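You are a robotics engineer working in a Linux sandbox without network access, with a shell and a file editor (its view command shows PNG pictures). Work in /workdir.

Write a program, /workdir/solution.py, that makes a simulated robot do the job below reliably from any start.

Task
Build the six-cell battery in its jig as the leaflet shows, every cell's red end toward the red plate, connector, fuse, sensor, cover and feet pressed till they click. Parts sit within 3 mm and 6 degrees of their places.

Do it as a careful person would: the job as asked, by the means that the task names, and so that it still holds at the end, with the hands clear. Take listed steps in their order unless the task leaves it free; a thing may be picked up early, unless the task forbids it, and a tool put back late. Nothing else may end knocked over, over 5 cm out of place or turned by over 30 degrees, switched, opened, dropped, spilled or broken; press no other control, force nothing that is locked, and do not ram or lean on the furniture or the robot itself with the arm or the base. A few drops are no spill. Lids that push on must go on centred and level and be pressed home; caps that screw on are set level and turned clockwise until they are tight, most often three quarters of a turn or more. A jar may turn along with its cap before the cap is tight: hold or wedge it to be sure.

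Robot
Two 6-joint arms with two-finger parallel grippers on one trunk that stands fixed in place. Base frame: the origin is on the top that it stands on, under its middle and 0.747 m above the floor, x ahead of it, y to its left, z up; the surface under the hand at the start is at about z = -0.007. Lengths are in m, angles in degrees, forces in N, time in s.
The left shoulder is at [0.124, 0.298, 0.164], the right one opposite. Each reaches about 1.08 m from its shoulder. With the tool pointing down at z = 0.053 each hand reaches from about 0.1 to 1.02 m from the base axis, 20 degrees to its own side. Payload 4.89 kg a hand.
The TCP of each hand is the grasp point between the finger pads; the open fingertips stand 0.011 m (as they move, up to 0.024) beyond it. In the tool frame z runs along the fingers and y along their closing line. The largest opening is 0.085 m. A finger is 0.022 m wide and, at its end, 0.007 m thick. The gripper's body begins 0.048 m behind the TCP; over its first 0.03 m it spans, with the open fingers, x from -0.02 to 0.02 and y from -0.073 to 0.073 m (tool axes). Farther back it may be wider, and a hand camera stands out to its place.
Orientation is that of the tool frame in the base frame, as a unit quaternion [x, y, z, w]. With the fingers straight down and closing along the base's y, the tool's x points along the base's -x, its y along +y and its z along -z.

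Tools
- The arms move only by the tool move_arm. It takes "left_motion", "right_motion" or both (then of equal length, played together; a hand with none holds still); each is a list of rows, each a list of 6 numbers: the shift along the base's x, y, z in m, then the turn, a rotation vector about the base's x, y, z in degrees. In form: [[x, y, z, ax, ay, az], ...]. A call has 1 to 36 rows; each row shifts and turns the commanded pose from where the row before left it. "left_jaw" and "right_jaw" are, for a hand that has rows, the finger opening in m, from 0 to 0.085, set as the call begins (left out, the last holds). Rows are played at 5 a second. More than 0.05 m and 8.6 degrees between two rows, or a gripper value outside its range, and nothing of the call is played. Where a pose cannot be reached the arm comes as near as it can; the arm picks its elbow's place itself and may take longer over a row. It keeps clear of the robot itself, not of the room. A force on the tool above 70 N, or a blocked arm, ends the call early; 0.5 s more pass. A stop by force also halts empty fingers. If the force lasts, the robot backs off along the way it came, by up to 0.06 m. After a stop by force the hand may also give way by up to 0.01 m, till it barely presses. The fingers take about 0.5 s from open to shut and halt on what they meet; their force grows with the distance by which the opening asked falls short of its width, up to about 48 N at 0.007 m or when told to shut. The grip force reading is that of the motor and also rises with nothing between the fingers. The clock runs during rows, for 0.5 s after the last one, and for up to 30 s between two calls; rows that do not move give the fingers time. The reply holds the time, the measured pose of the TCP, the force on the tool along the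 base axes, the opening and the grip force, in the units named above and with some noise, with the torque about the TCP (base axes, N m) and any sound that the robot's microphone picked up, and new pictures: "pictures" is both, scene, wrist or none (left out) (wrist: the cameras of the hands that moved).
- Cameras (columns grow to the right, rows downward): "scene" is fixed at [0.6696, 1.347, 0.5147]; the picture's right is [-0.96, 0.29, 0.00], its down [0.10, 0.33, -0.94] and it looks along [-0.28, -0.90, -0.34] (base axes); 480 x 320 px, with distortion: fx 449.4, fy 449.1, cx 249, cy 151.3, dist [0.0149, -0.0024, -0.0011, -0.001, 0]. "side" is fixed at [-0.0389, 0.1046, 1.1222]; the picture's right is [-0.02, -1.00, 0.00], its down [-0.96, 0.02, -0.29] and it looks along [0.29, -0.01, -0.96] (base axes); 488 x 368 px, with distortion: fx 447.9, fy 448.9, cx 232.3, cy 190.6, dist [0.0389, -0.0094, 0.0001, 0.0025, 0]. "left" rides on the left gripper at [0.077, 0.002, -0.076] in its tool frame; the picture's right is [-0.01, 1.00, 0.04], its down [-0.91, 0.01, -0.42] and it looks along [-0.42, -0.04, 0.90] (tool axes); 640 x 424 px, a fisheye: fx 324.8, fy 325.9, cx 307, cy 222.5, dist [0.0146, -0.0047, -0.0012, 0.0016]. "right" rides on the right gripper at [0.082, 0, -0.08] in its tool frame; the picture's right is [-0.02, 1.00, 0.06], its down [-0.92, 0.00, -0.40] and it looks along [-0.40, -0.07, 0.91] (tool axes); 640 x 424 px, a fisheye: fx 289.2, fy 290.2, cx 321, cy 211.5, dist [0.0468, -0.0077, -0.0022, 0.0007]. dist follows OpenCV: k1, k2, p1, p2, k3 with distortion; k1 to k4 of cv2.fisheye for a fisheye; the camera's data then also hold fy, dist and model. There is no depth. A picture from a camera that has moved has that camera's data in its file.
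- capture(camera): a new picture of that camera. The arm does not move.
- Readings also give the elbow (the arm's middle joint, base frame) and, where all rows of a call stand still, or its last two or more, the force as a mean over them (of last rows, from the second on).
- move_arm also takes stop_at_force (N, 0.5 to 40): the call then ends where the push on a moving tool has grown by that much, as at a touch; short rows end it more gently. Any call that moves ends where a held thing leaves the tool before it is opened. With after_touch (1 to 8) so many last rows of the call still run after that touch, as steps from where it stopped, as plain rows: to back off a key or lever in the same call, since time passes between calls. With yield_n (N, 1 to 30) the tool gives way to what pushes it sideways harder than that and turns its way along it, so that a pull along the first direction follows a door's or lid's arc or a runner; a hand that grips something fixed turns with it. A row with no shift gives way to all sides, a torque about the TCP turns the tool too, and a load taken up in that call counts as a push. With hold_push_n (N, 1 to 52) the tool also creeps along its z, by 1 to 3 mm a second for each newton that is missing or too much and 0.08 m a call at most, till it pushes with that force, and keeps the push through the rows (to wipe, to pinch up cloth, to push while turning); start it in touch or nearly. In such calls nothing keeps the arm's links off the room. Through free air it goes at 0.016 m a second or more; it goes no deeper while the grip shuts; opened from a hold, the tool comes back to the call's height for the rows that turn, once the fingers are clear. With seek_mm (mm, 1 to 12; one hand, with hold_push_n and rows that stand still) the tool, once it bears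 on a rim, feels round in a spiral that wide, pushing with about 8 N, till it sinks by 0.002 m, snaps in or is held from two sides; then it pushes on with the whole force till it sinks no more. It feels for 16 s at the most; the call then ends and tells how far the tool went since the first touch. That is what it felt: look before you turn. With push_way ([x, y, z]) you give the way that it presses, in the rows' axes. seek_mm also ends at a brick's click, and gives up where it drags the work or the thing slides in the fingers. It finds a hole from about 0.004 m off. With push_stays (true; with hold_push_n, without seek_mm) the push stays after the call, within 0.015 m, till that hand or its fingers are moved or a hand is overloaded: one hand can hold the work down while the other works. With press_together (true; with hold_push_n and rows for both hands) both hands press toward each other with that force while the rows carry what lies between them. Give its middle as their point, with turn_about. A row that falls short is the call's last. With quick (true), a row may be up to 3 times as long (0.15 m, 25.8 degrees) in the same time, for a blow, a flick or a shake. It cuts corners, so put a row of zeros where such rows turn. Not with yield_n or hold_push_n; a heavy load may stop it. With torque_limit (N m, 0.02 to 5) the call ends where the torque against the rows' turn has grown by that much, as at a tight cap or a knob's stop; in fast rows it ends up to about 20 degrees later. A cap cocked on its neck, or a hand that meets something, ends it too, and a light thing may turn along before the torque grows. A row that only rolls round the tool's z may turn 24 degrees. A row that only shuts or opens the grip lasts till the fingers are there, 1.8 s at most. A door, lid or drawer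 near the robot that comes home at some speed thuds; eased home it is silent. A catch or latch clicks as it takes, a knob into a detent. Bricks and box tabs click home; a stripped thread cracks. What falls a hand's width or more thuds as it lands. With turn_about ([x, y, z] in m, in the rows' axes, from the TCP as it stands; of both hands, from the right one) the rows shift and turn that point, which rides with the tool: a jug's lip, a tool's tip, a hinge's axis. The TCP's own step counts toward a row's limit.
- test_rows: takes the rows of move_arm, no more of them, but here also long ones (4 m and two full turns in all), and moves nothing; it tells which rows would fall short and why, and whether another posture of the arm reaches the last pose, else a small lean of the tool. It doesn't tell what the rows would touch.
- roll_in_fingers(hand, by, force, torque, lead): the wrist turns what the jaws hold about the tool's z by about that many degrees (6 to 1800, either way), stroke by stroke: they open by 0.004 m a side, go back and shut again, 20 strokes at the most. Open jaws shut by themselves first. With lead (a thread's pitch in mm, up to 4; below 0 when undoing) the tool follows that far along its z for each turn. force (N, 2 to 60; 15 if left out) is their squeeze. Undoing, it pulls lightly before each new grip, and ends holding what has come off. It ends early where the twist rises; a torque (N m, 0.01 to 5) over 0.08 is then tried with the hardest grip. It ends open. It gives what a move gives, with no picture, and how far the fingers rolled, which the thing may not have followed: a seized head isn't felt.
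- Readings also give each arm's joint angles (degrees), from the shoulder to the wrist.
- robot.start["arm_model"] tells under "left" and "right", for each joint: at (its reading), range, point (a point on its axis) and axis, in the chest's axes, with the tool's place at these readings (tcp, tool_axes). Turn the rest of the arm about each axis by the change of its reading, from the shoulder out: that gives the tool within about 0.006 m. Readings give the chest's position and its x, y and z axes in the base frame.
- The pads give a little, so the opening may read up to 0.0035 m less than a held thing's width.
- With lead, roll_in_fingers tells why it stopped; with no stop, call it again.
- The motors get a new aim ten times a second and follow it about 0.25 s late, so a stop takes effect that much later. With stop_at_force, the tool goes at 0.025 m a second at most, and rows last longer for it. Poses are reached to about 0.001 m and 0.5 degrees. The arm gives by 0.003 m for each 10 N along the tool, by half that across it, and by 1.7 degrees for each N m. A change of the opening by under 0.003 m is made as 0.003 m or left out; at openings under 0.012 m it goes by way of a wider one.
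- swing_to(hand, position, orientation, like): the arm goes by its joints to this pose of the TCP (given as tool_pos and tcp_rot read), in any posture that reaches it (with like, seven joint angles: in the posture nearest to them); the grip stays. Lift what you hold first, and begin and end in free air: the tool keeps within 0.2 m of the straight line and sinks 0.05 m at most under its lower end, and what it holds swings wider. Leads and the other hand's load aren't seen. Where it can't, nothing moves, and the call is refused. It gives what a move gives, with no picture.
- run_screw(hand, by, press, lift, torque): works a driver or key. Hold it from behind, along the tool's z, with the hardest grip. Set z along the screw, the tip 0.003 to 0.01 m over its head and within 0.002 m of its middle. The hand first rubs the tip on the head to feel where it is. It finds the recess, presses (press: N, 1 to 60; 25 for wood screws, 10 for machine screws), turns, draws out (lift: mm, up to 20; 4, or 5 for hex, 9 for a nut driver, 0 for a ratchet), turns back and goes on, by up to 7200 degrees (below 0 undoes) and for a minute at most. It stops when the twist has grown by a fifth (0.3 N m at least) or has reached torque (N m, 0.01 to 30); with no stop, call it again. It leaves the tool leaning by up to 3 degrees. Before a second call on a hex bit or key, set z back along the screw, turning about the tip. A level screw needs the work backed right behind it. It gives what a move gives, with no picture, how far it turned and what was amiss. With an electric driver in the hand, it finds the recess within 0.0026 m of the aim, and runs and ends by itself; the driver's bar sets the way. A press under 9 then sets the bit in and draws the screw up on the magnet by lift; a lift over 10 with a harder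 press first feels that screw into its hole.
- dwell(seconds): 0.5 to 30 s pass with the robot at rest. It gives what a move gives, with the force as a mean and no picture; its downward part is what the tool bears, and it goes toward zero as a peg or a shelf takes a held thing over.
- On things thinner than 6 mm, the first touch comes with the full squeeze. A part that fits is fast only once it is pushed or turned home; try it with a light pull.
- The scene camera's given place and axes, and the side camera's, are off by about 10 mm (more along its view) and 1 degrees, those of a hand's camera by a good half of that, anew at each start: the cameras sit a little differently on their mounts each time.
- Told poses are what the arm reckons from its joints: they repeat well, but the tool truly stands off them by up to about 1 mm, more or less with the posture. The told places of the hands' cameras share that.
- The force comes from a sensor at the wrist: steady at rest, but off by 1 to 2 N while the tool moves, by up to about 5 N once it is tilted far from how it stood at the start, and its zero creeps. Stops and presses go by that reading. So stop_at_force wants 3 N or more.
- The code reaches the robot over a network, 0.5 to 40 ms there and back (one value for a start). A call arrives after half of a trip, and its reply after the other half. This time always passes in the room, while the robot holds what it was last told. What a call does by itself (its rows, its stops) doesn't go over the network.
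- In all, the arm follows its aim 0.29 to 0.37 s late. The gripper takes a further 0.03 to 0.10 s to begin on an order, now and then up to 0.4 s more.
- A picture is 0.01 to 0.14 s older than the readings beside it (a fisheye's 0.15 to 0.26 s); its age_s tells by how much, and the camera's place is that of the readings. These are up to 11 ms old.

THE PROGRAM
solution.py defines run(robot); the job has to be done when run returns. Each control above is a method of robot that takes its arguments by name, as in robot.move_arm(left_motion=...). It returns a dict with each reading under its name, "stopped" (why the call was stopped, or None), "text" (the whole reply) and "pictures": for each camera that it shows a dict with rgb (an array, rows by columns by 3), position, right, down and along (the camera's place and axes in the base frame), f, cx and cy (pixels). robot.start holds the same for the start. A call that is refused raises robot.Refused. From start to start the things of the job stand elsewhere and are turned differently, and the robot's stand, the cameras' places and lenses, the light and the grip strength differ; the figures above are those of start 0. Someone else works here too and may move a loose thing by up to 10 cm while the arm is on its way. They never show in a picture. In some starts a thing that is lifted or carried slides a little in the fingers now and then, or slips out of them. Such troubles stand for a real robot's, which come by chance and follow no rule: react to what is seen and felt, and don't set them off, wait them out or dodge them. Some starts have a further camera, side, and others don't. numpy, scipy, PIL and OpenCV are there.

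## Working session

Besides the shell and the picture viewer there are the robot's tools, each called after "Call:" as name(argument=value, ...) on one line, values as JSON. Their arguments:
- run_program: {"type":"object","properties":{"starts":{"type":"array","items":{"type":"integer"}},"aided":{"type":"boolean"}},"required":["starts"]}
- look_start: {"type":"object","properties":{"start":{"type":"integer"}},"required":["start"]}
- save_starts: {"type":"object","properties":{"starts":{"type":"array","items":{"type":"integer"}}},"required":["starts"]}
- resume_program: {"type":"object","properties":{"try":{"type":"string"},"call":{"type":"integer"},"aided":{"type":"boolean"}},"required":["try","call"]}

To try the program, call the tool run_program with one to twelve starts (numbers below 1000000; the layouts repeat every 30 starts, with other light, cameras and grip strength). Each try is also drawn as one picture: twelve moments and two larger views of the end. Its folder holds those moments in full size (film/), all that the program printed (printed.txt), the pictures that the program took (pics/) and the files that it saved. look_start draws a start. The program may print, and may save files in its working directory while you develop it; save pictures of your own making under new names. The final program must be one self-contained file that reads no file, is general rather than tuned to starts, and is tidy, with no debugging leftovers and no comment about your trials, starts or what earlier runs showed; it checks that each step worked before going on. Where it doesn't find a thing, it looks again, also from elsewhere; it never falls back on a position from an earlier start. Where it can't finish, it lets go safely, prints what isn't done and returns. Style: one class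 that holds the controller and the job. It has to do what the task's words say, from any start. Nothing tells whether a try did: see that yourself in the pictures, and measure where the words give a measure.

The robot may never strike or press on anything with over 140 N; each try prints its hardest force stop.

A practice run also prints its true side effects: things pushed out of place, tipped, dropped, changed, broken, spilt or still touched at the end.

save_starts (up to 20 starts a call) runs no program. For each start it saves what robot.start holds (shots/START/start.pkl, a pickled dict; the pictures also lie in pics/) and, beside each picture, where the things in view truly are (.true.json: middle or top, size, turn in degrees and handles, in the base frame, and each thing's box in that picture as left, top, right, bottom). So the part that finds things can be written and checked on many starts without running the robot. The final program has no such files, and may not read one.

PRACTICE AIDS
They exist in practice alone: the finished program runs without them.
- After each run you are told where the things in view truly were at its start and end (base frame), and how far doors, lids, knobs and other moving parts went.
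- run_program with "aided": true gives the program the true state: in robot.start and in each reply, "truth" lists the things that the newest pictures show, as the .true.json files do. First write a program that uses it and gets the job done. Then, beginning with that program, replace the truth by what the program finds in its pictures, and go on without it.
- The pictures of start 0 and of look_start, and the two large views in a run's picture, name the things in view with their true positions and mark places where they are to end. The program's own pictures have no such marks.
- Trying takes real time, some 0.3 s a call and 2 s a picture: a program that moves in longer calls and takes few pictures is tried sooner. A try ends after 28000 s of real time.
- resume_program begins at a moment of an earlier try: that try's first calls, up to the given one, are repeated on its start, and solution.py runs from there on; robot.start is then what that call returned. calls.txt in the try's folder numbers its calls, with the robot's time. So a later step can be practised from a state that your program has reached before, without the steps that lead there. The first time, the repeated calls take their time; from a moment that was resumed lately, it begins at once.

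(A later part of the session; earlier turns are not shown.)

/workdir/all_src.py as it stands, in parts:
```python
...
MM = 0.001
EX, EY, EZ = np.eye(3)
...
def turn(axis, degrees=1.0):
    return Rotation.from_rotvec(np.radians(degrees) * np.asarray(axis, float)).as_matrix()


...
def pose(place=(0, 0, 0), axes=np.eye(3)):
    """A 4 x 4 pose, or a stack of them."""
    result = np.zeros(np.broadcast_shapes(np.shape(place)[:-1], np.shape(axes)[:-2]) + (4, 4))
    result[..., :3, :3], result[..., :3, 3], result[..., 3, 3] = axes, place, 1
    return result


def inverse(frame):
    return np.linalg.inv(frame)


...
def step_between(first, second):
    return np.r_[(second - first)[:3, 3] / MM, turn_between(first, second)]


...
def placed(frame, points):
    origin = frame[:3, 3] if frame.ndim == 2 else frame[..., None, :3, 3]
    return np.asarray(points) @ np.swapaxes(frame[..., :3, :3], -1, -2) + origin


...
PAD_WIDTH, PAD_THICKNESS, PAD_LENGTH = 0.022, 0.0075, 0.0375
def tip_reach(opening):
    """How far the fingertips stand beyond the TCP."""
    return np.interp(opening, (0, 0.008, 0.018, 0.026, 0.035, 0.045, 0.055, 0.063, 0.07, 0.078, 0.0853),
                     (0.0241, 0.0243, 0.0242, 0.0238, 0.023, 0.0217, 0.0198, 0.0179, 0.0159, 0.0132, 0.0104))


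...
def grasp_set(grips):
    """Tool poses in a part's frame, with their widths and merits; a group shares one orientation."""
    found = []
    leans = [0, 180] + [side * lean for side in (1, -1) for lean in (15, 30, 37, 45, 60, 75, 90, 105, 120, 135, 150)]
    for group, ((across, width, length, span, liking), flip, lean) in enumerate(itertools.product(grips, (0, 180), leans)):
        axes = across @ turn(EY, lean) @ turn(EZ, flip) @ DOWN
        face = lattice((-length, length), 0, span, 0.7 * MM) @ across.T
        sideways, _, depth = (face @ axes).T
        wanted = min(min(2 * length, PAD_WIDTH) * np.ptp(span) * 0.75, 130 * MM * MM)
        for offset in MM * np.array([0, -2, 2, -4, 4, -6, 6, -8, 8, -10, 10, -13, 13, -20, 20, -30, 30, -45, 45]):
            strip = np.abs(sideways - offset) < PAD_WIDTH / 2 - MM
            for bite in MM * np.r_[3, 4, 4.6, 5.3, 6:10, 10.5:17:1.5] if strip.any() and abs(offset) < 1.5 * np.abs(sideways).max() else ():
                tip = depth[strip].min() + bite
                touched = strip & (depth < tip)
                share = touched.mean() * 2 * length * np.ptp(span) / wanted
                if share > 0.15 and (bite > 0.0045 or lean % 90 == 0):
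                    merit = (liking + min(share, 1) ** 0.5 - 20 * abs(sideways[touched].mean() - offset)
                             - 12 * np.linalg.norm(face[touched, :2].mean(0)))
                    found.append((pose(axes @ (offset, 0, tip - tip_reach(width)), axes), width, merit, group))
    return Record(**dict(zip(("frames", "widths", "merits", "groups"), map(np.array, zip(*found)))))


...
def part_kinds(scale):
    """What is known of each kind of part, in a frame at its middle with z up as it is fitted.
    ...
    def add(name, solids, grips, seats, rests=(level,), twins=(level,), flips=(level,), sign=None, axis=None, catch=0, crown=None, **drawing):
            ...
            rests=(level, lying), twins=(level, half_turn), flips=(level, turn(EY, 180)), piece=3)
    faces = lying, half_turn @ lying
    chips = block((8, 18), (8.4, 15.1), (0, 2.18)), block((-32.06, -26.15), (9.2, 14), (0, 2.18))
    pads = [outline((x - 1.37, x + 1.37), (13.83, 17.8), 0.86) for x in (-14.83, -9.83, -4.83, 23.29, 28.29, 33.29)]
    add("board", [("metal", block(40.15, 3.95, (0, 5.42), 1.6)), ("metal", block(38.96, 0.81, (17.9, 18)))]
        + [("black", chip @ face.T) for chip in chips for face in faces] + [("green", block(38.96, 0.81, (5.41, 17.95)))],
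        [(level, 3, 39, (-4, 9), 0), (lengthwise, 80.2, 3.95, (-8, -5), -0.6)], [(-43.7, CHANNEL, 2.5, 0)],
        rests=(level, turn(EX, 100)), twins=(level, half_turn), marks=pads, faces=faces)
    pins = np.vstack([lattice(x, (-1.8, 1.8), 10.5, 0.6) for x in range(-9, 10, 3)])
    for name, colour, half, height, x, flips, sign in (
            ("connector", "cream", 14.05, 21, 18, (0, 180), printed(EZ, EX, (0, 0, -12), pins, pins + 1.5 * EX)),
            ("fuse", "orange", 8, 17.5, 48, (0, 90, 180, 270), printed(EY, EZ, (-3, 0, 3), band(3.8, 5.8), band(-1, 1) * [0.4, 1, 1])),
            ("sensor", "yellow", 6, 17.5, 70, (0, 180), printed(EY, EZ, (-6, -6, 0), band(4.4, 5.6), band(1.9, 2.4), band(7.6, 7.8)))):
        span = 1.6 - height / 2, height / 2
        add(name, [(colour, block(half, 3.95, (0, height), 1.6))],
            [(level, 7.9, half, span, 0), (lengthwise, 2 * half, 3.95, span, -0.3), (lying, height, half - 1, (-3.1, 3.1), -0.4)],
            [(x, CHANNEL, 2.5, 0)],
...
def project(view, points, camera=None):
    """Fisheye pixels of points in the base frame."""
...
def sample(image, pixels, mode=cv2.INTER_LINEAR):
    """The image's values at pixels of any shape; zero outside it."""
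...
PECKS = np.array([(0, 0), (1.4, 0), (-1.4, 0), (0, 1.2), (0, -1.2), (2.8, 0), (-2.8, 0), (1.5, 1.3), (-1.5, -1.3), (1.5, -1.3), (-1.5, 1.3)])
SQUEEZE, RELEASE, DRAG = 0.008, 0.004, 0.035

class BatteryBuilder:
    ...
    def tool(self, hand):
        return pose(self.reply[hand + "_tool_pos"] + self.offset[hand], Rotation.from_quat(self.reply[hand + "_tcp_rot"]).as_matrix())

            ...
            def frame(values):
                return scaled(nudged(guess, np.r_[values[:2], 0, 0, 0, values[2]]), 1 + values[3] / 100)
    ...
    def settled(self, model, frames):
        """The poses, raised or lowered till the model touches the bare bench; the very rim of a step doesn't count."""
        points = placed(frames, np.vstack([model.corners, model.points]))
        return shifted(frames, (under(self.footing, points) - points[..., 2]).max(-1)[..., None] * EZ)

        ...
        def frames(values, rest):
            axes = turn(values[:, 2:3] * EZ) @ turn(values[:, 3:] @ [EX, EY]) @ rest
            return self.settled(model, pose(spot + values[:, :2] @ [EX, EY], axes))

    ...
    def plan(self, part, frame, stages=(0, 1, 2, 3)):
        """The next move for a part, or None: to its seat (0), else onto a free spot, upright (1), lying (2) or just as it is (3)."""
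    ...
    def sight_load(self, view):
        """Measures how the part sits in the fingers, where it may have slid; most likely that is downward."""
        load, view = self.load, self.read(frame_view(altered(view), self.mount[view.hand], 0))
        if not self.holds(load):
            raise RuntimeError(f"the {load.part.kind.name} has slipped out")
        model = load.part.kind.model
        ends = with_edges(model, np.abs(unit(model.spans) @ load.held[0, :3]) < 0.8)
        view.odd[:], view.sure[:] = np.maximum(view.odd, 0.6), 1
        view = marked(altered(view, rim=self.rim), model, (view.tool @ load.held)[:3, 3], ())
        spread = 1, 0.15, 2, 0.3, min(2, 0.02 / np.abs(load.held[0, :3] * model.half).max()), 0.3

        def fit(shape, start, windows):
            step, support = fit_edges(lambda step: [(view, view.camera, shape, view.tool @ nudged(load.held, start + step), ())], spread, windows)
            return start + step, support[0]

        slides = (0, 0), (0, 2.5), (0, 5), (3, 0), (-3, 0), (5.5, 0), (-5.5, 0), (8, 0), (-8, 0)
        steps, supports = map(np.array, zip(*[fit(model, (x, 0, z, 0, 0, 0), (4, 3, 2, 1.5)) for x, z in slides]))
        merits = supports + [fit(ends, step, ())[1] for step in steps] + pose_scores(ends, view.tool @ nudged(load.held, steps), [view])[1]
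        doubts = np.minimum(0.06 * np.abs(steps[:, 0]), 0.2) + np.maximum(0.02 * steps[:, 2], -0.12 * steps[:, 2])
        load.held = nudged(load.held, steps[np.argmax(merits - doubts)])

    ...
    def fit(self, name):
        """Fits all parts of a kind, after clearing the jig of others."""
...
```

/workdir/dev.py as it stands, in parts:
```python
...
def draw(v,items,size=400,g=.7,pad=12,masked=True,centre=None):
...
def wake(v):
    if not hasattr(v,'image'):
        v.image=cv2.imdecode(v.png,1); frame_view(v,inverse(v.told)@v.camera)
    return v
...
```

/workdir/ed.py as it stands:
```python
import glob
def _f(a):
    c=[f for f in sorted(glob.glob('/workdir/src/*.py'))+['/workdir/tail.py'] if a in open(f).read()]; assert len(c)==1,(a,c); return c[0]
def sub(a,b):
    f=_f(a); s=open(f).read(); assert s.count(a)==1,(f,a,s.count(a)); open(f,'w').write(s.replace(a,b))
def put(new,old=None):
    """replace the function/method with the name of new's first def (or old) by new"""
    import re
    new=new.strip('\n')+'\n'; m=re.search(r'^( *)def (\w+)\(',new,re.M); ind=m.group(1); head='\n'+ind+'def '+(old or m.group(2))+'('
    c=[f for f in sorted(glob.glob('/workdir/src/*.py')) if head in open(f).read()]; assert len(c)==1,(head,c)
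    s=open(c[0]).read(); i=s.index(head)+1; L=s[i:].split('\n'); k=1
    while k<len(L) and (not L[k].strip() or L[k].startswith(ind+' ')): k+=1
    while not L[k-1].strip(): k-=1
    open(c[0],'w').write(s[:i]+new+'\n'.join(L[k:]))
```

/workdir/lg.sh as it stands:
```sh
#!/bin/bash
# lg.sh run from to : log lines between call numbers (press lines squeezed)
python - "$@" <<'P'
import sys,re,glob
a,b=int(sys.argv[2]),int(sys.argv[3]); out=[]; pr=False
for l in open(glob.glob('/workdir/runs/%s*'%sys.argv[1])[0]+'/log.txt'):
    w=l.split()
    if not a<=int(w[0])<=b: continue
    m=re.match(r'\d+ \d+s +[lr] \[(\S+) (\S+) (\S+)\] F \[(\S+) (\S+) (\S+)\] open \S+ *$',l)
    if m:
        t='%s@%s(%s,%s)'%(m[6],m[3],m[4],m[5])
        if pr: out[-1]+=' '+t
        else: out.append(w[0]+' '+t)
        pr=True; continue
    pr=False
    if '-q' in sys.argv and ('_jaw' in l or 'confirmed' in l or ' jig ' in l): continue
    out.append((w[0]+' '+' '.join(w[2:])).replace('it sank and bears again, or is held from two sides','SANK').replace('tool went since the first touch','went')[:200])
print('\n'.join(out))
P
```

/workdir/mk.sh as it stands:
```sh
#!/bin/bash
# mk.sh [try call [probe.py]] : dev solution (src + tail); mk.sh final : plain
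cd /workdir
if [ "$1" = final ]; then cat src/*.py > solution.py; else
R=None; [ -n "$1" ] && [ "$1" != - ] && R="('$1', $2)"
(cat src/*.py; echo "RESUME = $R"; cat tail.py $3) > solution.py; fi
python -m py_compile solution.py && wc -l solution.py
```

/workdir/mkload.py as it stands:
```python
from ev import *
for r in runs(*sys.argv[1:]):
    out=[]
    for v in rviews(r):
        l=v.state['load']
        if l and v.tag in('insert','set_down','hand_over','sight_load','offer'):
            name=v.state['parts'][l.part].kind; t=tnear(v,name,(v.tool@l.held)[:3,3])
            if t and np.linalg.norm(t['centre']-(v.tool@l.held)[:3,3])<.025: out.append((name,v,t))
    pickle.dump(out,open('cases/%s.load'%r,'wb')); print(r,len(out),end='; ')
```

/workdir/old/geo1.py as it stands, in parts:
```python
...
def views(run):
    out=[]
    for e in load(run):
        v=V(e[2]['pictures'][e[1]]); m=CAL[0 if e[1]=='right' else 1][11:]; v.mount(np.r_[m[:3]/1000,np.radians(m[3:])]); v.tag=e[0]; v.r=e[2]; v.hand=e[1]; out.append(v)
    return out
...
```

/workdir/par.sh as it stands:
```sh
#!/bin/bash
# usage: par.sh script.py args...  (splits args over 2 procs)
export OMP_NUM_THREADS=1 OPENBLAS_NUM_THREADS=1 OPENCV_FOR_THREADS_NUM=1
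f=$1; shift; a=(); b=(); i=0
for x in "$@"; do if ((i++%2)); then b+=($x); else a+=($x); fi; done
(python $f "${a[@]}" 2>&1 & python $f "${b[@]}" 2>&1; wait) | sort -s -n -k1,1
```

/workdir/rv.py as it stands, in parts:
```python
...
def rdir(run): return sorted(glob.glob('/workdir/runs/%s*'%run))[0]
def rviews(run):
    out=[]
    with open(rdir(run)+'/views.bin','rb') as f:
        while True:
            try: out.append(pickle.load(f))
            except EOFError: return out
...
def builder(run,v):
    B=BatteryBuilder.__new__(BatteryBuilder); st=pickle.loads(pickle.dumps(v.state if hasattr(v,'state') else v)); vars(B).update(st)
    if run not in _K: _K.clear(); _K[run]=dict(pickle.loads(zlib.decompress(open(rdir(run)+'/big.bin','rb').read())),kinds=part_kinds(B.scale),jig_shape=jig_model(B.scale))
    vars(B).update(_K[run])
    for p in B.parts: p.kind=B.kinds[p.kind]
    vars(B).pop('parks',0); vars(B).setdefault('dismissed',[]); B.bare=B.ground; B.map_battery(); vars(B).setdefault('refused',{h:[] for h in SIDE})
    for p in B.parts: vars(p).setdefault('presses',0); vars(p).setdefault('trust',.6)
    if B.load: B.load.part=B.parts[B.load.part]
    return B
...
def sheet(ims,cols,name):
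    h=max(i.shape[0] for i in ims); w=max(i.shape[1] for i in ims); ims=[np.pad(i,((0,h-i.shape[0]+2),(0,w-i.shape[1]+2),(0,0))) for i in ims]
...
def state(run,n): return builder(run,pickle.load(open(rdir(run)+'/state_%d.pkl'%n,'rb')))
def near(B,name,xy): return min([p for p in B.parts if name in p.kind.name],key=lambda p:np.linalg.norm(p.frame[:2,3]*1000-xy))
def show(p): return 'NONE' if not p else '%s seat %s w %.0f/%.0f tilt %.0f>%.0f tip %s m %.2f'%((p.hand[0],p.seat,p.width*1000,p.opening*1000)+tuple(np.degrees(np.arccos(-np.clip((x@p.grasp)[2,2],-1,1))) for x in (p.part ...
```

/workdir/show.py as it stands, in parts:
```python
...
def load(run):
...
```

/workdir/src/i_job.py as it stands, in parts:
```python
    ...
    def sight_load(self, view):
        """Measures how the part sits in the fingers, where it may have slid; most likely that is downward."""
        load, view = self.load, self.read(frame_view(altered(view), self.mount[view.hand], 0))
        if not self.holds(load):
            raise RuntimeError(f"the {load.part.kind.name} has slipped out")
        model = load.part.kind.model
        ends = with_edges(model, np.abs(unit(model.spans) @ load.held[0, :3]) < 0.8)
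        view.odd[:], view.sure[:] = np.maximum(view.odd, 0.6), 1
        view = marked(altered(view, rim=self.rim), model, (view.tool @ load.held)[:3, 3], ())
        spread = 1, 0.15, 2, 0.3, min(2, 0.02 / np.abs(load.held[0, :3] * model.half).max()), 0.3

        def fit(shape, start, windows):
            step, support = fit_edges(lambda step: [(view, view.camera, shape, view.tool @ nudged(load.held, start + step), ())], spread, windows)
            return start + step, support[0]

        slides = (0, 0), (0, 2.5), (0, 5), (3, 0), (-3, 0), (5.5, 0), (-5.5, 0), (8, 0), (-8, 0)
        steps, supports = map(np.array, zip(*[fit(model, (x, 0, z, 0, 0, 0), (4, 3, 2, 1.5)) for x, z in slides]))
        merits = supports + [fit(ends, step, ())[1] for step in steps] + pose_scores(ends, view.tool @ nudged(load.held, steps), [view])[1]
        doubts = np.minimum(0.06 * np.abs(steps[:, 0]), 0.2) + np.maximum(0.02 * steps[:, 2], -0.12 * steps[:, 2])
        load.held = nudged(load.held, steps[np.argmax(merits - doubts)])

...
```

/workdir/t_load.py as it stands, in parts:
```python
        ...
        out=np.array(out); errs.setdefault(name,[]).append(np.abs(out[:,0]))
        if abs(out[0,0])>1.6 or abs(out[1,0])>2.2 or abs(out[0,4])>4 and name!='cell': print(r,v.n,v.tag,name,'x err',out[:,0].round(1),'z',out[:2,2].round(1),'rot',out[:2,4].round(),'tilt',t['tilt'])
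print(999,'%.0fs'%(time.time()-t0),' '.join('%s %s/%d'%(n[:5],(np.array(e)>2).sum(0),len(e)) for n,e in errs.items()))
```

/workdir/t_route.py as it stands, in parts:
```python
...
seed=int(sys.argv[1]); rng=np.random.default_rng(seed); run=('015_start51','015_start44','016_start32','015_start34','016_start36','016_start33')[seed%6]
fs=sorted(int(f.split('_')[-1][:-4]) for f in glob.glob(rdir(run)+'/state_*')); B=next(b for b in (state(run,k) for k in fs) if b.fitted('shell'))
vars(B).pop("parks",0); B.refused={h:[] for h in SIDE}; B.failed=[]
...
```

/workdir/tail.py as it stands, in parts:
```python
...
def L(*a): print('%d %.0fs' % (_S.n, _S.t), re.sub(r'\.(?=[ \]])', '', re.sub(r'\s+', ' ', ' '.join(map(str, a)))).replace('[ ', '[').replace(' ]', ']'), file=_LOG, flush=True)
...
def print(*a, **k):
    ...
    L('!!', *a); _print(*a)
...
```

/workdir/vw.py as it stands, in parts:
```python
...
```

```bash
cd /workdir; python - <<'E'
from ed import *
sub('''    pins = np.vstack([lattice''','''    grasps = kinds["board"].grasps
    bumps = np.array([placed(inverse(grasps.frames), (np.vstack(chips) @ face.T - 9 * EZ) * scale * MM) for face in faces])
    pinched = (np.abs(bumps[..., 0]) < PAD_WIDTH / 2 + 0.0015) & (bumps[..., 2] < tip_reach(0))
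    grasps.merits -= pinched.any(-1).all(0) & (grasps.widths < 0.01)  # chips under both pads would twist the board
    pins = np.vstack([lattice''')
sub('-20, 20, -30, 30, -45, 45]','-20, 20, -33, 33, -45, 45]')
E
./lg.sh 020_start64 465 502 | cut -c1-150; ./lg.sh 020_start63 940 1000 | cut -c1-150;  python vw.py 020_start64 468 489; cp v/x.png v/y.png;  python vw.py 020_start63 950:986
```

```text
465 examined up [-0 1 -0.2] est-true [-0.1 0.9 -1.1] yaw 180 tilt 100
465 plan right seat 0 w 19/31 tilt 20>40 tip [40.7 -0.5 0.1] [594.2 144.9 83.3]
468 confirmed [0.3 0.2 0 0 0 -0.2] est-true [0.2 1.1 -1.1] yaw 180 tilt 100
469 r ht_jaw 0.0312 [435.1 -650.9 91.6] F [-0 0 -0] open 31.6/0
473 lower None err [0.1 -0.1 0.5]
474 r ht_jaw 0.0112 [431 -637.8 29.7] F [0 0 1] open 11.7/0
474 !! board: the fingers didn't close on the board
475 r ht_jaw 0.0177 [431 -637.9 28.6] F [0 0 1] open 17.5/0
477 == board [414.2 -591.9 6.9] wall 846
486 examined up [-0 1 -0.1] est-true [-0 -0.1 -1.1] yaw -180 tilt 100
486 plan right seat 0 w 19/31 tilt 0>35 tip [32.1 -1.9 0.3] [132 152.7 83.3]
489 confirmed [-0.2 0.5 0 0 0 -0.2] est-true [-0.2 0.4 -1.1] yaw 180 tilt 100
490 r ht_jaw 0.0312 [420.8 -622.3 89.6] F [0 1 -0] open 31.2/0
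494 lower -2.2 err [0.3 -0.4 -2.2]
497 r ht_jaw 0.0112 [420.8 -622.4 28.4] F [-0 1 -0] open 19.1/51
502 load [0.4 0.1 -1.1 -0 -0.1 -0.1] sup None est-true [-0.3 0.2 -0.9] yaw -180 tilt 66
940 r ht_jaw 0.0645 [253.8 -83.2 44.6] F [-0 -0 -0] open 64.4/0
946 lower -0.7 err [0.2 0.2 -0.7]
950 == cell [479.6 -400.8 3.9] wall 1375
959 examined up [-0 -0 1] est-true [-0 -0.5 -0.1] yaw 0 tilt 0
959 plan right seat 3 w 60/72 tilt 0>0 tip [0 0 1.3] [266.6 50 16.4]
962 confirmed [0.1 0.3 0 -0 -0 -0.4] est-true [0.1 -0.2 -0.1] yaw -0 tilt 0
963 r ht_jaw 0.0725 [479.8 -399.9 86.4] F [0 0 -1] open 72.4/0
967 lower None err [-0.2 -0.1 0.7]
968 r ht_jaw 0.0525 [479.5 -400.3 24.4] F [-0 -0 -0] open 52.4/0
968 !! cell: the fingers didn't close on the cell
969 r ht_jaw 0.0584 [479.5 -400.3 24.3] F [0 -0 0] open 58.4/0
971 == cell [480.1 -400.2 3.9] wall 1399
986 stock cell [557 -420] 1.21 MISSING []
986 !! cell: the cell wasn't where it had been seen
987 r ht_jaw 0.085 [466.5 -466 187.2] F [0 -1 -0] open 85.2/0
989 == cell [373.5 -71.3 3.9] wall 1418
998 examined up [0 -0 1] est-true [0.5 -0.3 -0.1] yaw -0 tilt 0
998 plan left seat 3 w 60/72 tilt 1>0 tip [0 0 1.3] [266.6 50 16.4]Traceback (most recent call last):
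  File "/workdir/vw.py", line 11, in <module>
    a=gam(v.image[lo[1]:hi[1],lo[0]:hi[0],::-1],.7); k=min(640/a.shape[1],480/a.shape[0]); a=cv2.resize(a,None,fx=k,fy=k,interpolation=cv2.INTER_CUBIC)
                                                                          ~~~^~~~~~~~~~~
ZeroDivisionError: division by zero
Traceback (most recent call last):
  File "/workdir/vw.py", line 11, in <module>
    a=gam(v.image[lo[1]:hi[1],lo[0]:hi[0],::-1],.7); k=min(640/a.shape[1],480/a.shape[0]); a=cv2.resize(a,None,fx=k,fy=k,interpolation=cv2.INTER_CUBIC)
                                                                          ~~~^~~~~~~~~~~
ZeroDivisionError: division by zero
```

View /workdir/v/y.png

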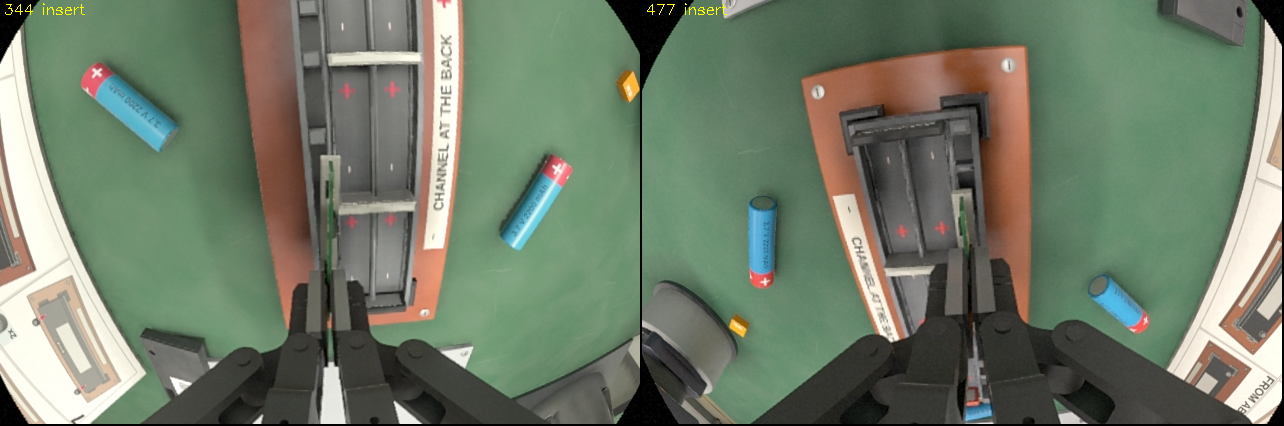

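```bash
cd /workdir; sed -i 's/np.minimum(0.06 \* np.abs(steps\[:, 0\]), 0.2)/np.minimum(0.06 * np.abs(steps[:, 0]), 0.35)/' src/i_job.py; ./lg.sh 020_start62 520 580 -q| cut -c1-190; echo; ./lg.sh 020_start65 975 1030 -q | cut -c1-250; python mkload.py 019 020; R=020 N=board ./par.sh t_load.py 0 1
```

```text
521 18@42.6(-1,0)
523 l [339.8 6.7 39.1] F [-0 -1 17] open 7.5/95 {'heard': 'snap'}
530 == sensor [206.2 -455.7 -3] wall 840
542 examined up [0 1 0] est-true [-0.4 -0.2 -0] yaw 1 tilt 90
542 plan left seat None w 12/24 tilt 0>0 tip [0 -2.2 -0] [219.5 95.1 -3]
543 test left hand would fall short: row 2, 3 (row 2: the arm would meet the robot's body; short by 0.006 m and 6.0 degrees; no clear posture reaches the last pose from here; it does with th
543 !! sensor: there is no free way for the left arm
546 == sensor [206.6 -456.2 -3] wall 864
550 test left hand would fall short: row 3, 4, 5, 6, 7, 8, 9, 10, 11, 12, 13, 14, 15, 16 (row 3: the arm would meet the robot's body; short by 0.004 m and 8.0 degrees; another posture of the
556 examined up [0 1 -0] est-true [-0.8 -0 -0] yaw -0 tilt 90
556 plan right seat None w 12/24 tilt 30>30 tip [-0 2.6 3.1] [219.5 95.1 -3]
567 lower -0.8 err [-0.4 -0.1 -0.8]
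578 load [-0.5 0 0.9 0 0.2 -0] sup None est-true [0.8 -1.4 -0.7] yaw -0 tilt 90
580 lower -0.1 err [-0 -0.1 -0.1]

979 == foot [216.8 -435.7 3.4] wall 1345
991 examined up [-0 0 1]
991 plan left seat 1 w 14/26 tilt 0>0 tip [0 0 1.3] [349.4 -37.6 29.8]
996 test left hand would fall short: row 1 (row 1: the arm would meet the robot's body; short by 0.019 m and 0.0 degrees; no clear posture reaches the last pose from here; it does with the tool turned
996 !! foot: the left arm can't go that way
999 == foot [216.2 -437 3.4] wall 1369
1008 examined up [-0 -0 1]
1008 plan left seat 1 w 14/26 tilt 15>15 tip [-1 1 2.6] [349.4 -37.6 29.8]
1016 lower None err [0.6 -0 0.7]
1025 load [0 -0 -0.6 0 -0.3 -0] sup None
1029 lower 7.2 err [1 -0.3 7.2]
019_start52 21; 019_start54 23; 019_start56 21; 019_start57 21; 019_start58 19; 019_start59 19; 020_start60 20; 020_start61 18; 020_start62 20; 020_start63 23; 020_start64 25; 020_start65 19; 020_start66 22; 020_start63 344 insert board x err [ -7.8  -8.3   5.3 -10.4] z [ 2.  -3.3] rot [ 0. -0.] tilt 0
020_start63 397 insert board x err [ -2.8  -7.4  12.7 -12.8] z [-0.3 -2.3] rot [-0. -0.] tilt 0
020_start63 436 set_down board x err [  0.1  -8.5   5.6 -10.4] z [ 0.1 -3.5] rot [0. 0.] tilt 2
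020_start66 389 insert board x err [-0.4  2.7  1.4 -5.5] z [ 1.5 -3.4] rot [ 0. -0.] tilt 2
999 31s board [2 3 3 4]/6
999 43s board [0 1 1 5]/10
```

```bash
cd /workdir; cat > t1.py <<'E'
from rv import *
import all_src
ims=[]
for r,n in (('020_start63',344),('020_start66',389)):
  for name,v,t in pickle.load(open('cases/%s.load'%r,'rb')):
    if v.n!=n: continue
    B=builder(r,v); wake(v); B.holds=lambda p:True; h0=B.load.held; m=B.load.part.kind.model
    def tr(fr,ev,arg):
        if fr.f_code.co_name!='sight_load': return None
        def loc(fr,ev,arg):
            if ev=='return': L=fr.f_locals; print(np.c_[L['steps'][:,[0,2,5]],L['supports'],[L['fit'](L['ends'],s,())[1] for s in L['steps']],L['merits'],L['doubts']])
            return loc
        return loc
    sys.settrace(tr); B.sight_load(v); sys.settrace(None)
    ims+=[draw(v,[],420,centre=(m,v.tool@h0)),draw(v,[(m,v.tool@h0)],420),draw(v,[(m,v.tool@B.load.held)],420,centre=(m,v.tool@h0))]
sheet([cv2.resize(i[:260],None,fx=2,fy=2) for i in ims],6,'x')
E
python t1.py
```

```text
[[ 0.03 -0.52  0.41  0.37  0.4   0.22  0.06]
 [ 0.35  4.23  0.58  0.36  0.32  0.24  0.11]
 [-0.19  5.    0.74  0.39  0.31  0.35  0.11]
 [ 2.98  1.39  0.45  0.35  0.3   0.17  0.21]
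 [-2.73 -1.53  0.75  0.44  0.43  0.46  0.35]
 [ 5.71 -0.66  0.17  0.35  0.26  0.38  0.42]
 [-5.72  0.15  0.77  0.45  0.34  0.6   0.35]
 [ 8.19 -0.04  0.04  0.34  0.23  0.27  0.35]
 [-7.76  1.59  0.77  0.46  0.29  0.69  0.38]]
[[ 0.55  1.1   0.08  0.62  0.23  1.33  0.06]
 [-0.02  2.11  0.08  0.61  0.22  1.35  0.04]
 [ 0.47  5.97  0.04  0.47  0.34  0.87  0.15]
 [ 2.86 -0.5   0.04  0.39  0.26  0.45  0.23]
 [-2.82  0.22  0.03  0.59  0.49  1.02  0.17]
 [ 5.37 -0.74  0.04  0.56  0.12  0.9   0.41]
 [-5.51 -0.22  0.01  0.5   0.27  1.05  0.36]
 [ 8.5   1.17 -0.12  0.48  0.27  0.84  0.37]
 [-7.95 -0.01  0.01  0.2   0.14  0.17  0.35]]
```

View /workdir/v/x.png

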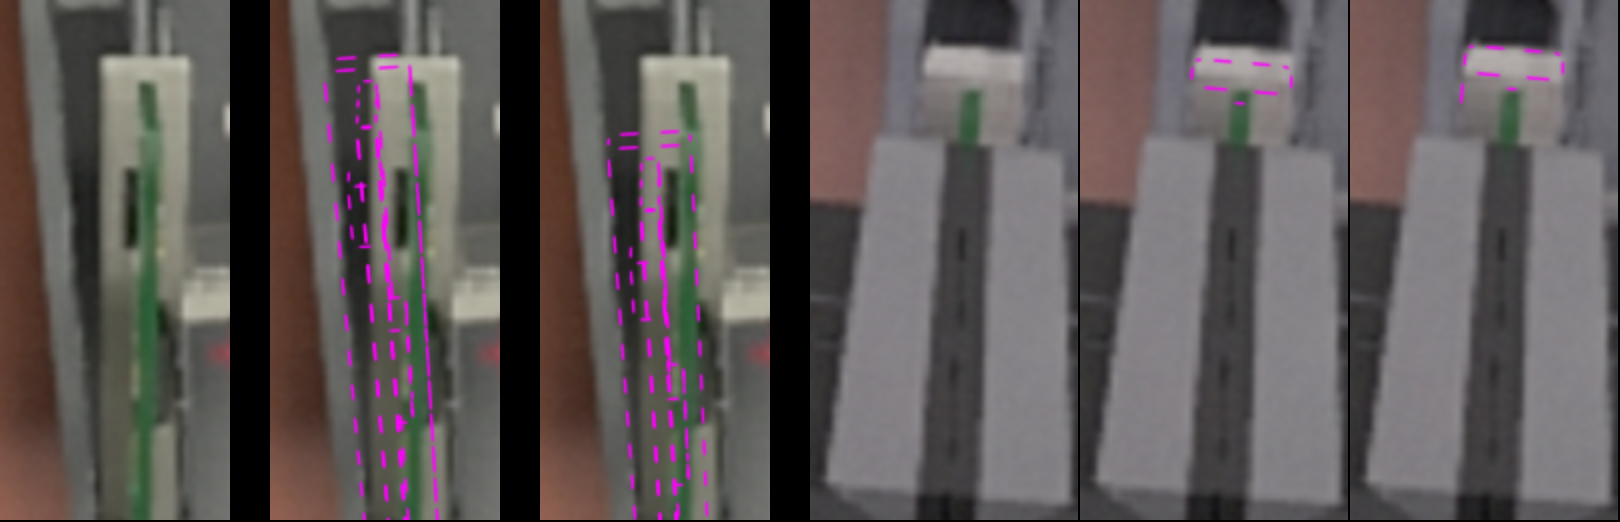

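```bash
cd /workdir; python - <<'E'
from ed import *
sub('''        slides = (0, 0), (0, 2.5), (0, 5), (3, 0), (-3, 0), (5.5, 0), (-5.5, 0), (8, 0), (-8, 0)
        steps, supports = map(np.array, zip(*[fit(model, (x, 0, z, 0, 0, 0), (4, 3, 2, 1.5)) for x, z in slides]))
''','''        starts = [(x, 0, z, 0, 0, 0) for x, z in SLIDES]
        if load.part.kind.name == "board":
            starts += [step_between(load.held, pose(axes=turn(EZ, twist)) @ load.held) for twist in (4, -4)]
        steps, supports = map(np.array, zip(*[fit(model, start, (4, 3, 2, 1.5)) for start in starts]))
''')
sub('''np.maximum(0.02 * steps[:, 2], -0.12 * steps[:, 2])''','''np.maximum(0.02 * steps[:, 2], -0.12 * steps[:, 2]) + 0.05 * np.abs(steps[:, 5])''')
sub('''SQUEEZE, RELEASE''','''SLIDES = (0, 0), (0, 2.5), (0, 5), (3, 0), (-3, 0), (5.5, 0), (-5.5, 0), (8, 0), (-8, 0)
SQUEEZE, RELEASE''')
E
sed -i "s/or abs(out\[0,4\])>4 and name!='cell'/or abs(out[0,5])>1.5 or abs(out[0,4])>4 and name!='cell'/; s/'tilt',t\['tilt'\])$/'tilt',t['tilt'],'twist',out[:,5].round())/" t_load.py; N=board ./par.sh t_load.py 0 1; cat > t1.py <<'E'
from rv import *
for s in (.92,1,1.08):
    g=part_kinds(s)['board'].grasps; i=(g.frames[:,2,2]<-.99)&(g.widths<.01)&(g.frames[:,0,0]>0)
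    x=(g.frames[i,0,3]*1000).round(); print(s,{int(k):round(float(g.merits[i][x==k].max()),2) for k in np.unique(x) if k>=0})
E
python t1.py; N=board K=12 NOLOOK=1 RM=.35 timeout 400 ./par.sh t_route.py 1 2 2>&1 | tail
```

```text
015_start33 335 insert board x err [-0.1  0.1  4.8 -5.8] z [ 0.  -0.4] rot [-0.  0.] tilt 1 twist [4. 4. 4. 4.]
015_start36 316 insert board x err [ 1.   0.4  4.7 -4.6] z [ 0.5 -2.4] rot [-0. -0.] tilt 2 twist [ 4.  4. -0. -4.]
019_start59 353 insert board x err [ 0.1  0.6  5.4 -4.2] z [ 0.1 -0.6] rot [ 0. -0.] tilt 1 twist [ 4.  4. -0.  0.]
020_start63 344 insert board x err [ 0.1  0.3  4.6 -5.3] z [-0.6 -1.1] rot [0. 0.] tilt 0 twist [ 4.  4. -4.  4.]
020_start63 397 insert board x err [-0.3  0.4  5.2 -4.3] z [-1.1 -3.1] rot [ 0. -0.] tilt 0 twist [4. 4. 4. 4.]
020_start63 436 set_down board x err [ 0.1  0.6  4.9 -5. ] z [-0.3 -2. ] rot [-0. -0.] tilt 2 twist [4. 4. 4. 4.]
020_start64 520 insert board x err [ 0.1  0.3  4.7 -4.9] z [ 0.9 -1.8] rot [ 0. -0.] tilt 2 twist [4. 4. 4. 4.]
020_start64 573 insert board x err [ 1.1  1.8  6.4 -4.1] z [ 0.1 -1.1] rot [ 0. -0.] tilt 0 twist [4. 4. 4. 4.]
020_start64 628 set_down board x err [ 1.2  1.2  6.1 -3.6] z [-0.9 -3.6] rot [-0.  0.] tilt 0 twist [4. 4. 4. 4.]
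020_start66 389 insert board x err [-0.4  2.7  1.4 -5.5] z [ 1.5 -3.4] rot [ 0. -0.] tilt 2 twist [0. 0. 0. 0.]
999 108s board [0 0 6 9]/14
999 115s board [0 1 7 9]/21
0.92 {0: 0.0, 2: -0.03, 4: -0.05, 6: 0.93, 8: 0.9, 10: 0.88, 13: 0.54, 20: 0.45, 33: 0.58}
1 {0: -0.0, 2: -0.03, 4: -0.05, 6: 0.93, 8: 0.9, 10: 0.88, 13: 0.84, 20: 0.53, 33: 0.59, 45: 0.04}
1.08 {0: 0.69, 2: 0.66, 4: 0.95, 6: 0.93, 8: 0.9, 10: 0.88, 13: 0.84, 20: 0.53, 33: 0.6, 45: 0.31}
99 2 scale 0.96 0 / 12 [ 0 12] [] rows 395 9s
99 1 scale 1.08 0 / 12 [ 0 11  1] [] rows 476 12s
```

```bash
cd /workdir; python - <<'E'
from ed import *
sub('(bumps[..., 2] < tip_reach(0))','(bumps[..., 2] < tip_reach(0) + 0.0015)')
sub('0.05 * np.abs(steps[:, 5])','0.1 * np.abs(steps[:, 5])')
E
python t1.py; N=board ./par.sh t_load.py 0 1 | cut -c1-70,100-; cat > t1.py <<'E'
from rv import *
rng=np.random.default_rng(0)
for run in ('020_start64','020_start66','019_start56','020_start63'):
    n=int([l for l in open(rdir(run)+'/log.txt') if '== board' in l][0].split()[0]); B=state(run,n); B.failed=[]; p=near(B,'board',(0,0)); k=p.kind
    for i in range(4):
        p.frame=B.settled(k.model,pose(p.frame[:3,3],turn(EZ,rng.uniform(0,360))@k.rests[1])); m=B.plan(p,p.frame); print(run,show(m),m and m.taker and (placed(m.taker.grasp,tip_reach(0)*EZ)*1000).round())
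E
python t1.py
```

```text
0.92 {0: 0.0, 2: -0.03, 4: -0.05, 6: 0.93, 8: 0.9, 10: 0.88, 13: -0.16, 20: -0.24, 33: 0.58}
1 {0: -0.0, 2: -0.03, 4: -0.05, 6: 0.93, 8: 0.9, 10: 0.88, 13: 0.84, 20: -0.25, 33: 0.59, 45: 0.04}
1.08 {0: -0.0, 2: -0.03, 4: 0.95, 6: 0.93, 8: 0.9, 10: 0.88, 13: 0.84, 20: -0.24, 33: 0.6, 45: 0.31}
015_start33 335 insert board x err [-0.1  0.1  5.  -5.8] z [ 0.  -0.4]4. 4. 0. 4.]
015_start36 316 insert board x err [ 1.   0.3  4.3 -4.8] z [0.5 1.3] r.  0. -0.  0.]
020_start63 344 insert board x err [  0.1   0.3   4.6 -10.4] z [-0.6 - [ 4.  4. -4.  1.]
020_start63 397 insert board x err [-0.3  0.4  5.2 -4.3] z [-1.1 -3.1]4. 4. 4. 4.]
020_start63 436 set_down board x err [ 0.1  0.6  5.6 -5. ] z [-0.3 -2. [4. 4. 0. 4.]
020_start64 520 insert board x err [ 0.1  0.1  4.7 -4.9] z [ 0.9 -2. ]. -0.  4.  4.]
020_start64 573 insert board x err [ 1.1  1.8  6.4 -3.8] z [ 0.1 -1.1] 4.  4.  4. -0.]
020_start64 628 set_down board x err [ 1.2  1.2  6.1 -3.3] z [-0.9 -3. [4. 4. 4. 0.]
020_start66 389 insert board x err [-0.4  2.7  1.4 -5.5] z [ 1.5 -3.4]0. 0. 0. 0.]
999 104s board [0 0 6 9]/14
999 113s board [0 1 6 8]/21
020_start64 r seat 0 w 19/31 tilt 20>40 tip [41. -1.  0.] m 0.00 [-8.  0.  2.]
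020_start64 r seat 0 w 19/31 tilt 20>48 tip [-41.  -1.   0.] m 0.00 [ 8. -0.  2.]
020_start64 r seat 0 w 19/31 tilt 20>40 tip [41. -1.  0.] m 0.00 [-8.  0.  2.]
020_start64 r seat 0 w 19/31 tilt 20>40 tip [24. -1.  0.] m 0.00 [-33.   0.   3.]
020_start66 r seat 0 w 18/30 tilt 0>55 tip [30. -5.  1.] m 0.00 [-33.   0.   1.]
020_start66 r seat 0 w 18/30 tilt 0>55 tip [30. -5.  1.] m 0.00 [-33.   0.   1.]
020_start66 r seat 0 w 18/30 tilt 0>45 tip [-30.  -5.   1.] m 0.00 [33. -0.  1.]
020_start66 l seat None w 79/85 tilt 5>5 tip [ 0. -2. -6.] m 2.30 None
019_start56 l seat 0 w 17/29 tilt 0>45 tip [-28.  -2.   0.] m 0.00 [33. -0. -1.]
019_start56 l seat 0 w 17/29 tilt 0>55 tip [28. -2.  0.] m 0.00 [-33.   0.  -1.]
019_start56 l seat 0 w 17/29 tilt 0>55 tip [-36.  -5.   1.] m 0.00 [33. -0. -1.]
019_start56 l seat 0 w 17/29 tilt 0>55 tip [28. -2.  0.] m 0.00 [-33.   0.  -1.]
020_start63 r seat 0 w 17/29 tilt 20>57 tip [35. -1.  0.] m 0.00 [-8.  0.  1.]
020_start63 r seat 0 w 17/29 tilt 0>35 tip [35. -2.  0.] m 0.00 [-33.   0.  -1.]
020_start63 l seat 0 w 17/29 tilt 0>55 tip [35. -5.  1.] m 0.00 [-33.   0.  -1.]
020_start63 l seat 0 w 17/29 tilt 0>55 tip [28. -4.  1.] m 0.00 [-33.   0.  -1.]
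```

```bash
cd /workdir; cat > t2.py <<'E'
from rv import *
ims=[]; seen=set(); raw=[]
for d in sorted(glob.glob('runs/01[5679]_*')+glob.glob('runs/02*_*'))[::-1]:
    r=d[5:]; s=r.split('start')[1]
    if s in seen or not os.path.exists(d+'/big.bin') or not glob.glob(d+'/state_*'): continue
    seen.add(s); st=pickle.load(open(glob.glob(d+'/state_*')[0],'rb')); F,h=st['boxes'][0]
    vs=[]
    with open(d+'/views.bin','rb') as f:
        try:
            while True: vs.append(pickle.load(f))
        except Exception: pass
    X,Y=np.meshgrid(np.linspace(-1,1,250),np.linspace(1,-1,176)); P=placed(F,np.dstack([X*(h[0]-.005),Y*(h[1]-.005),X*0+.04]).reshape(-1,3)).reshape(176,250,3)
    def q(v):
        p=project(v,P[::25,::35]); ok=((p>5)&(p<(635,290))).all(-1)&(np.linalg.norm(p-v.centre,axis=-1)<1.08*v.focal[0])
        return ok.mean()**6*cv2.contourArea(np.float32([p[0,0],p[0,-1],p[-1,-1],p[-1,0]]))
    v=wake(max(vs,key=q)); a=sample(v.image,project(v,P),cv2.INTER_CUBIC); a=a/np.percentile(a,85,axis=(0,1))*235
    a=np.clip(a,0,255).astype(np.uint8)[...,::-1].copy(); cv2.putText(a,s,(3,14),0,.5,(0,0,255),2); ims.append(a)
sheet(ims,6,'x'); print(len(ims))
E
python t2.py
```

```text
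26
```

View /workdir/v/x.png

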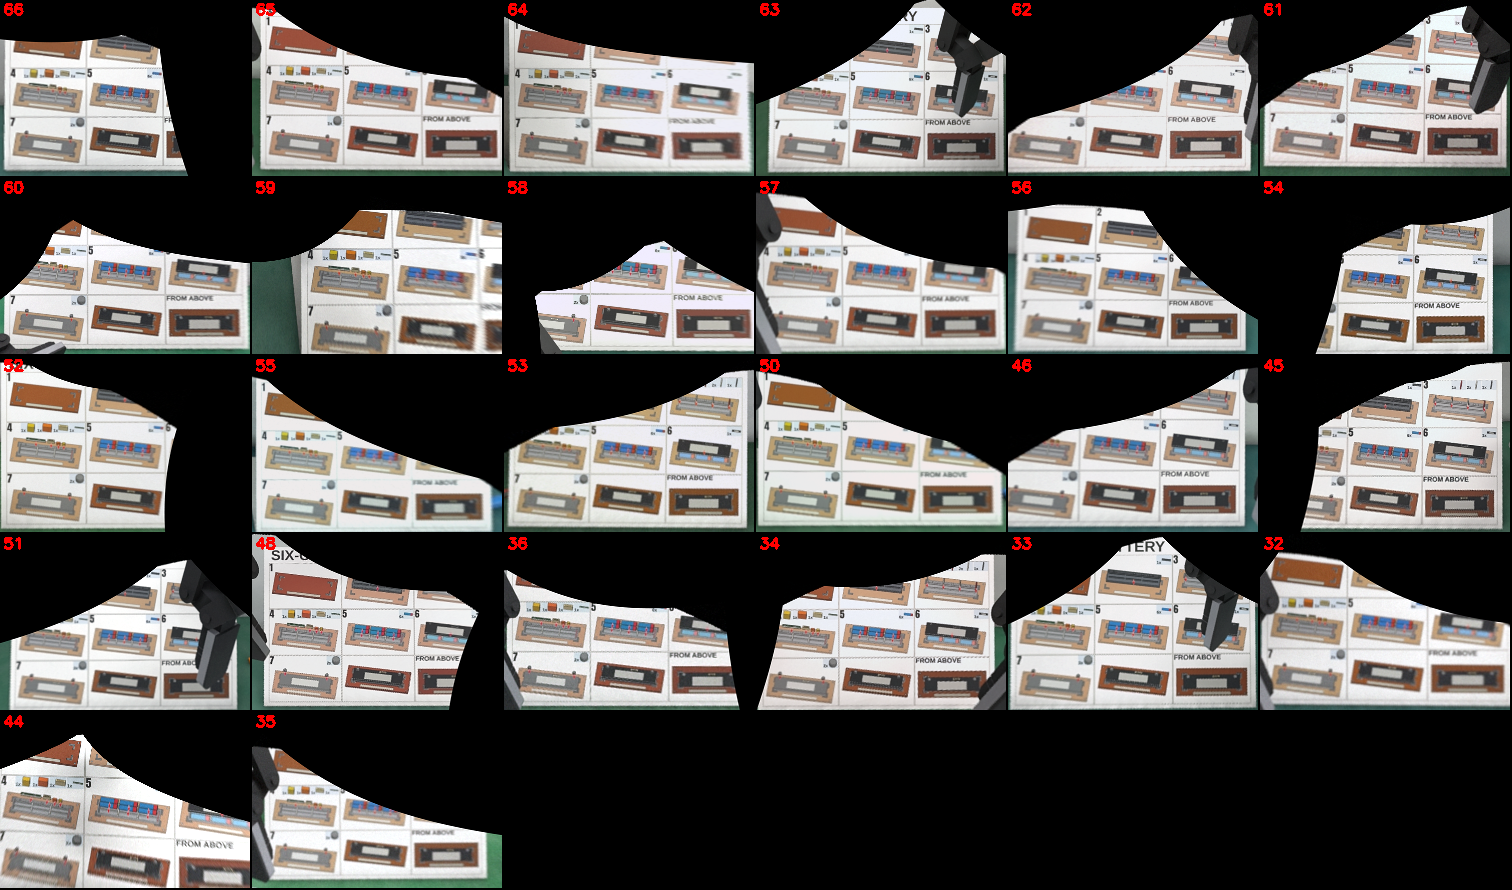

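```bash
cd /workdir; ./mk.sh; cp -r src old/src_021
```

```text
2129 solution.py
```

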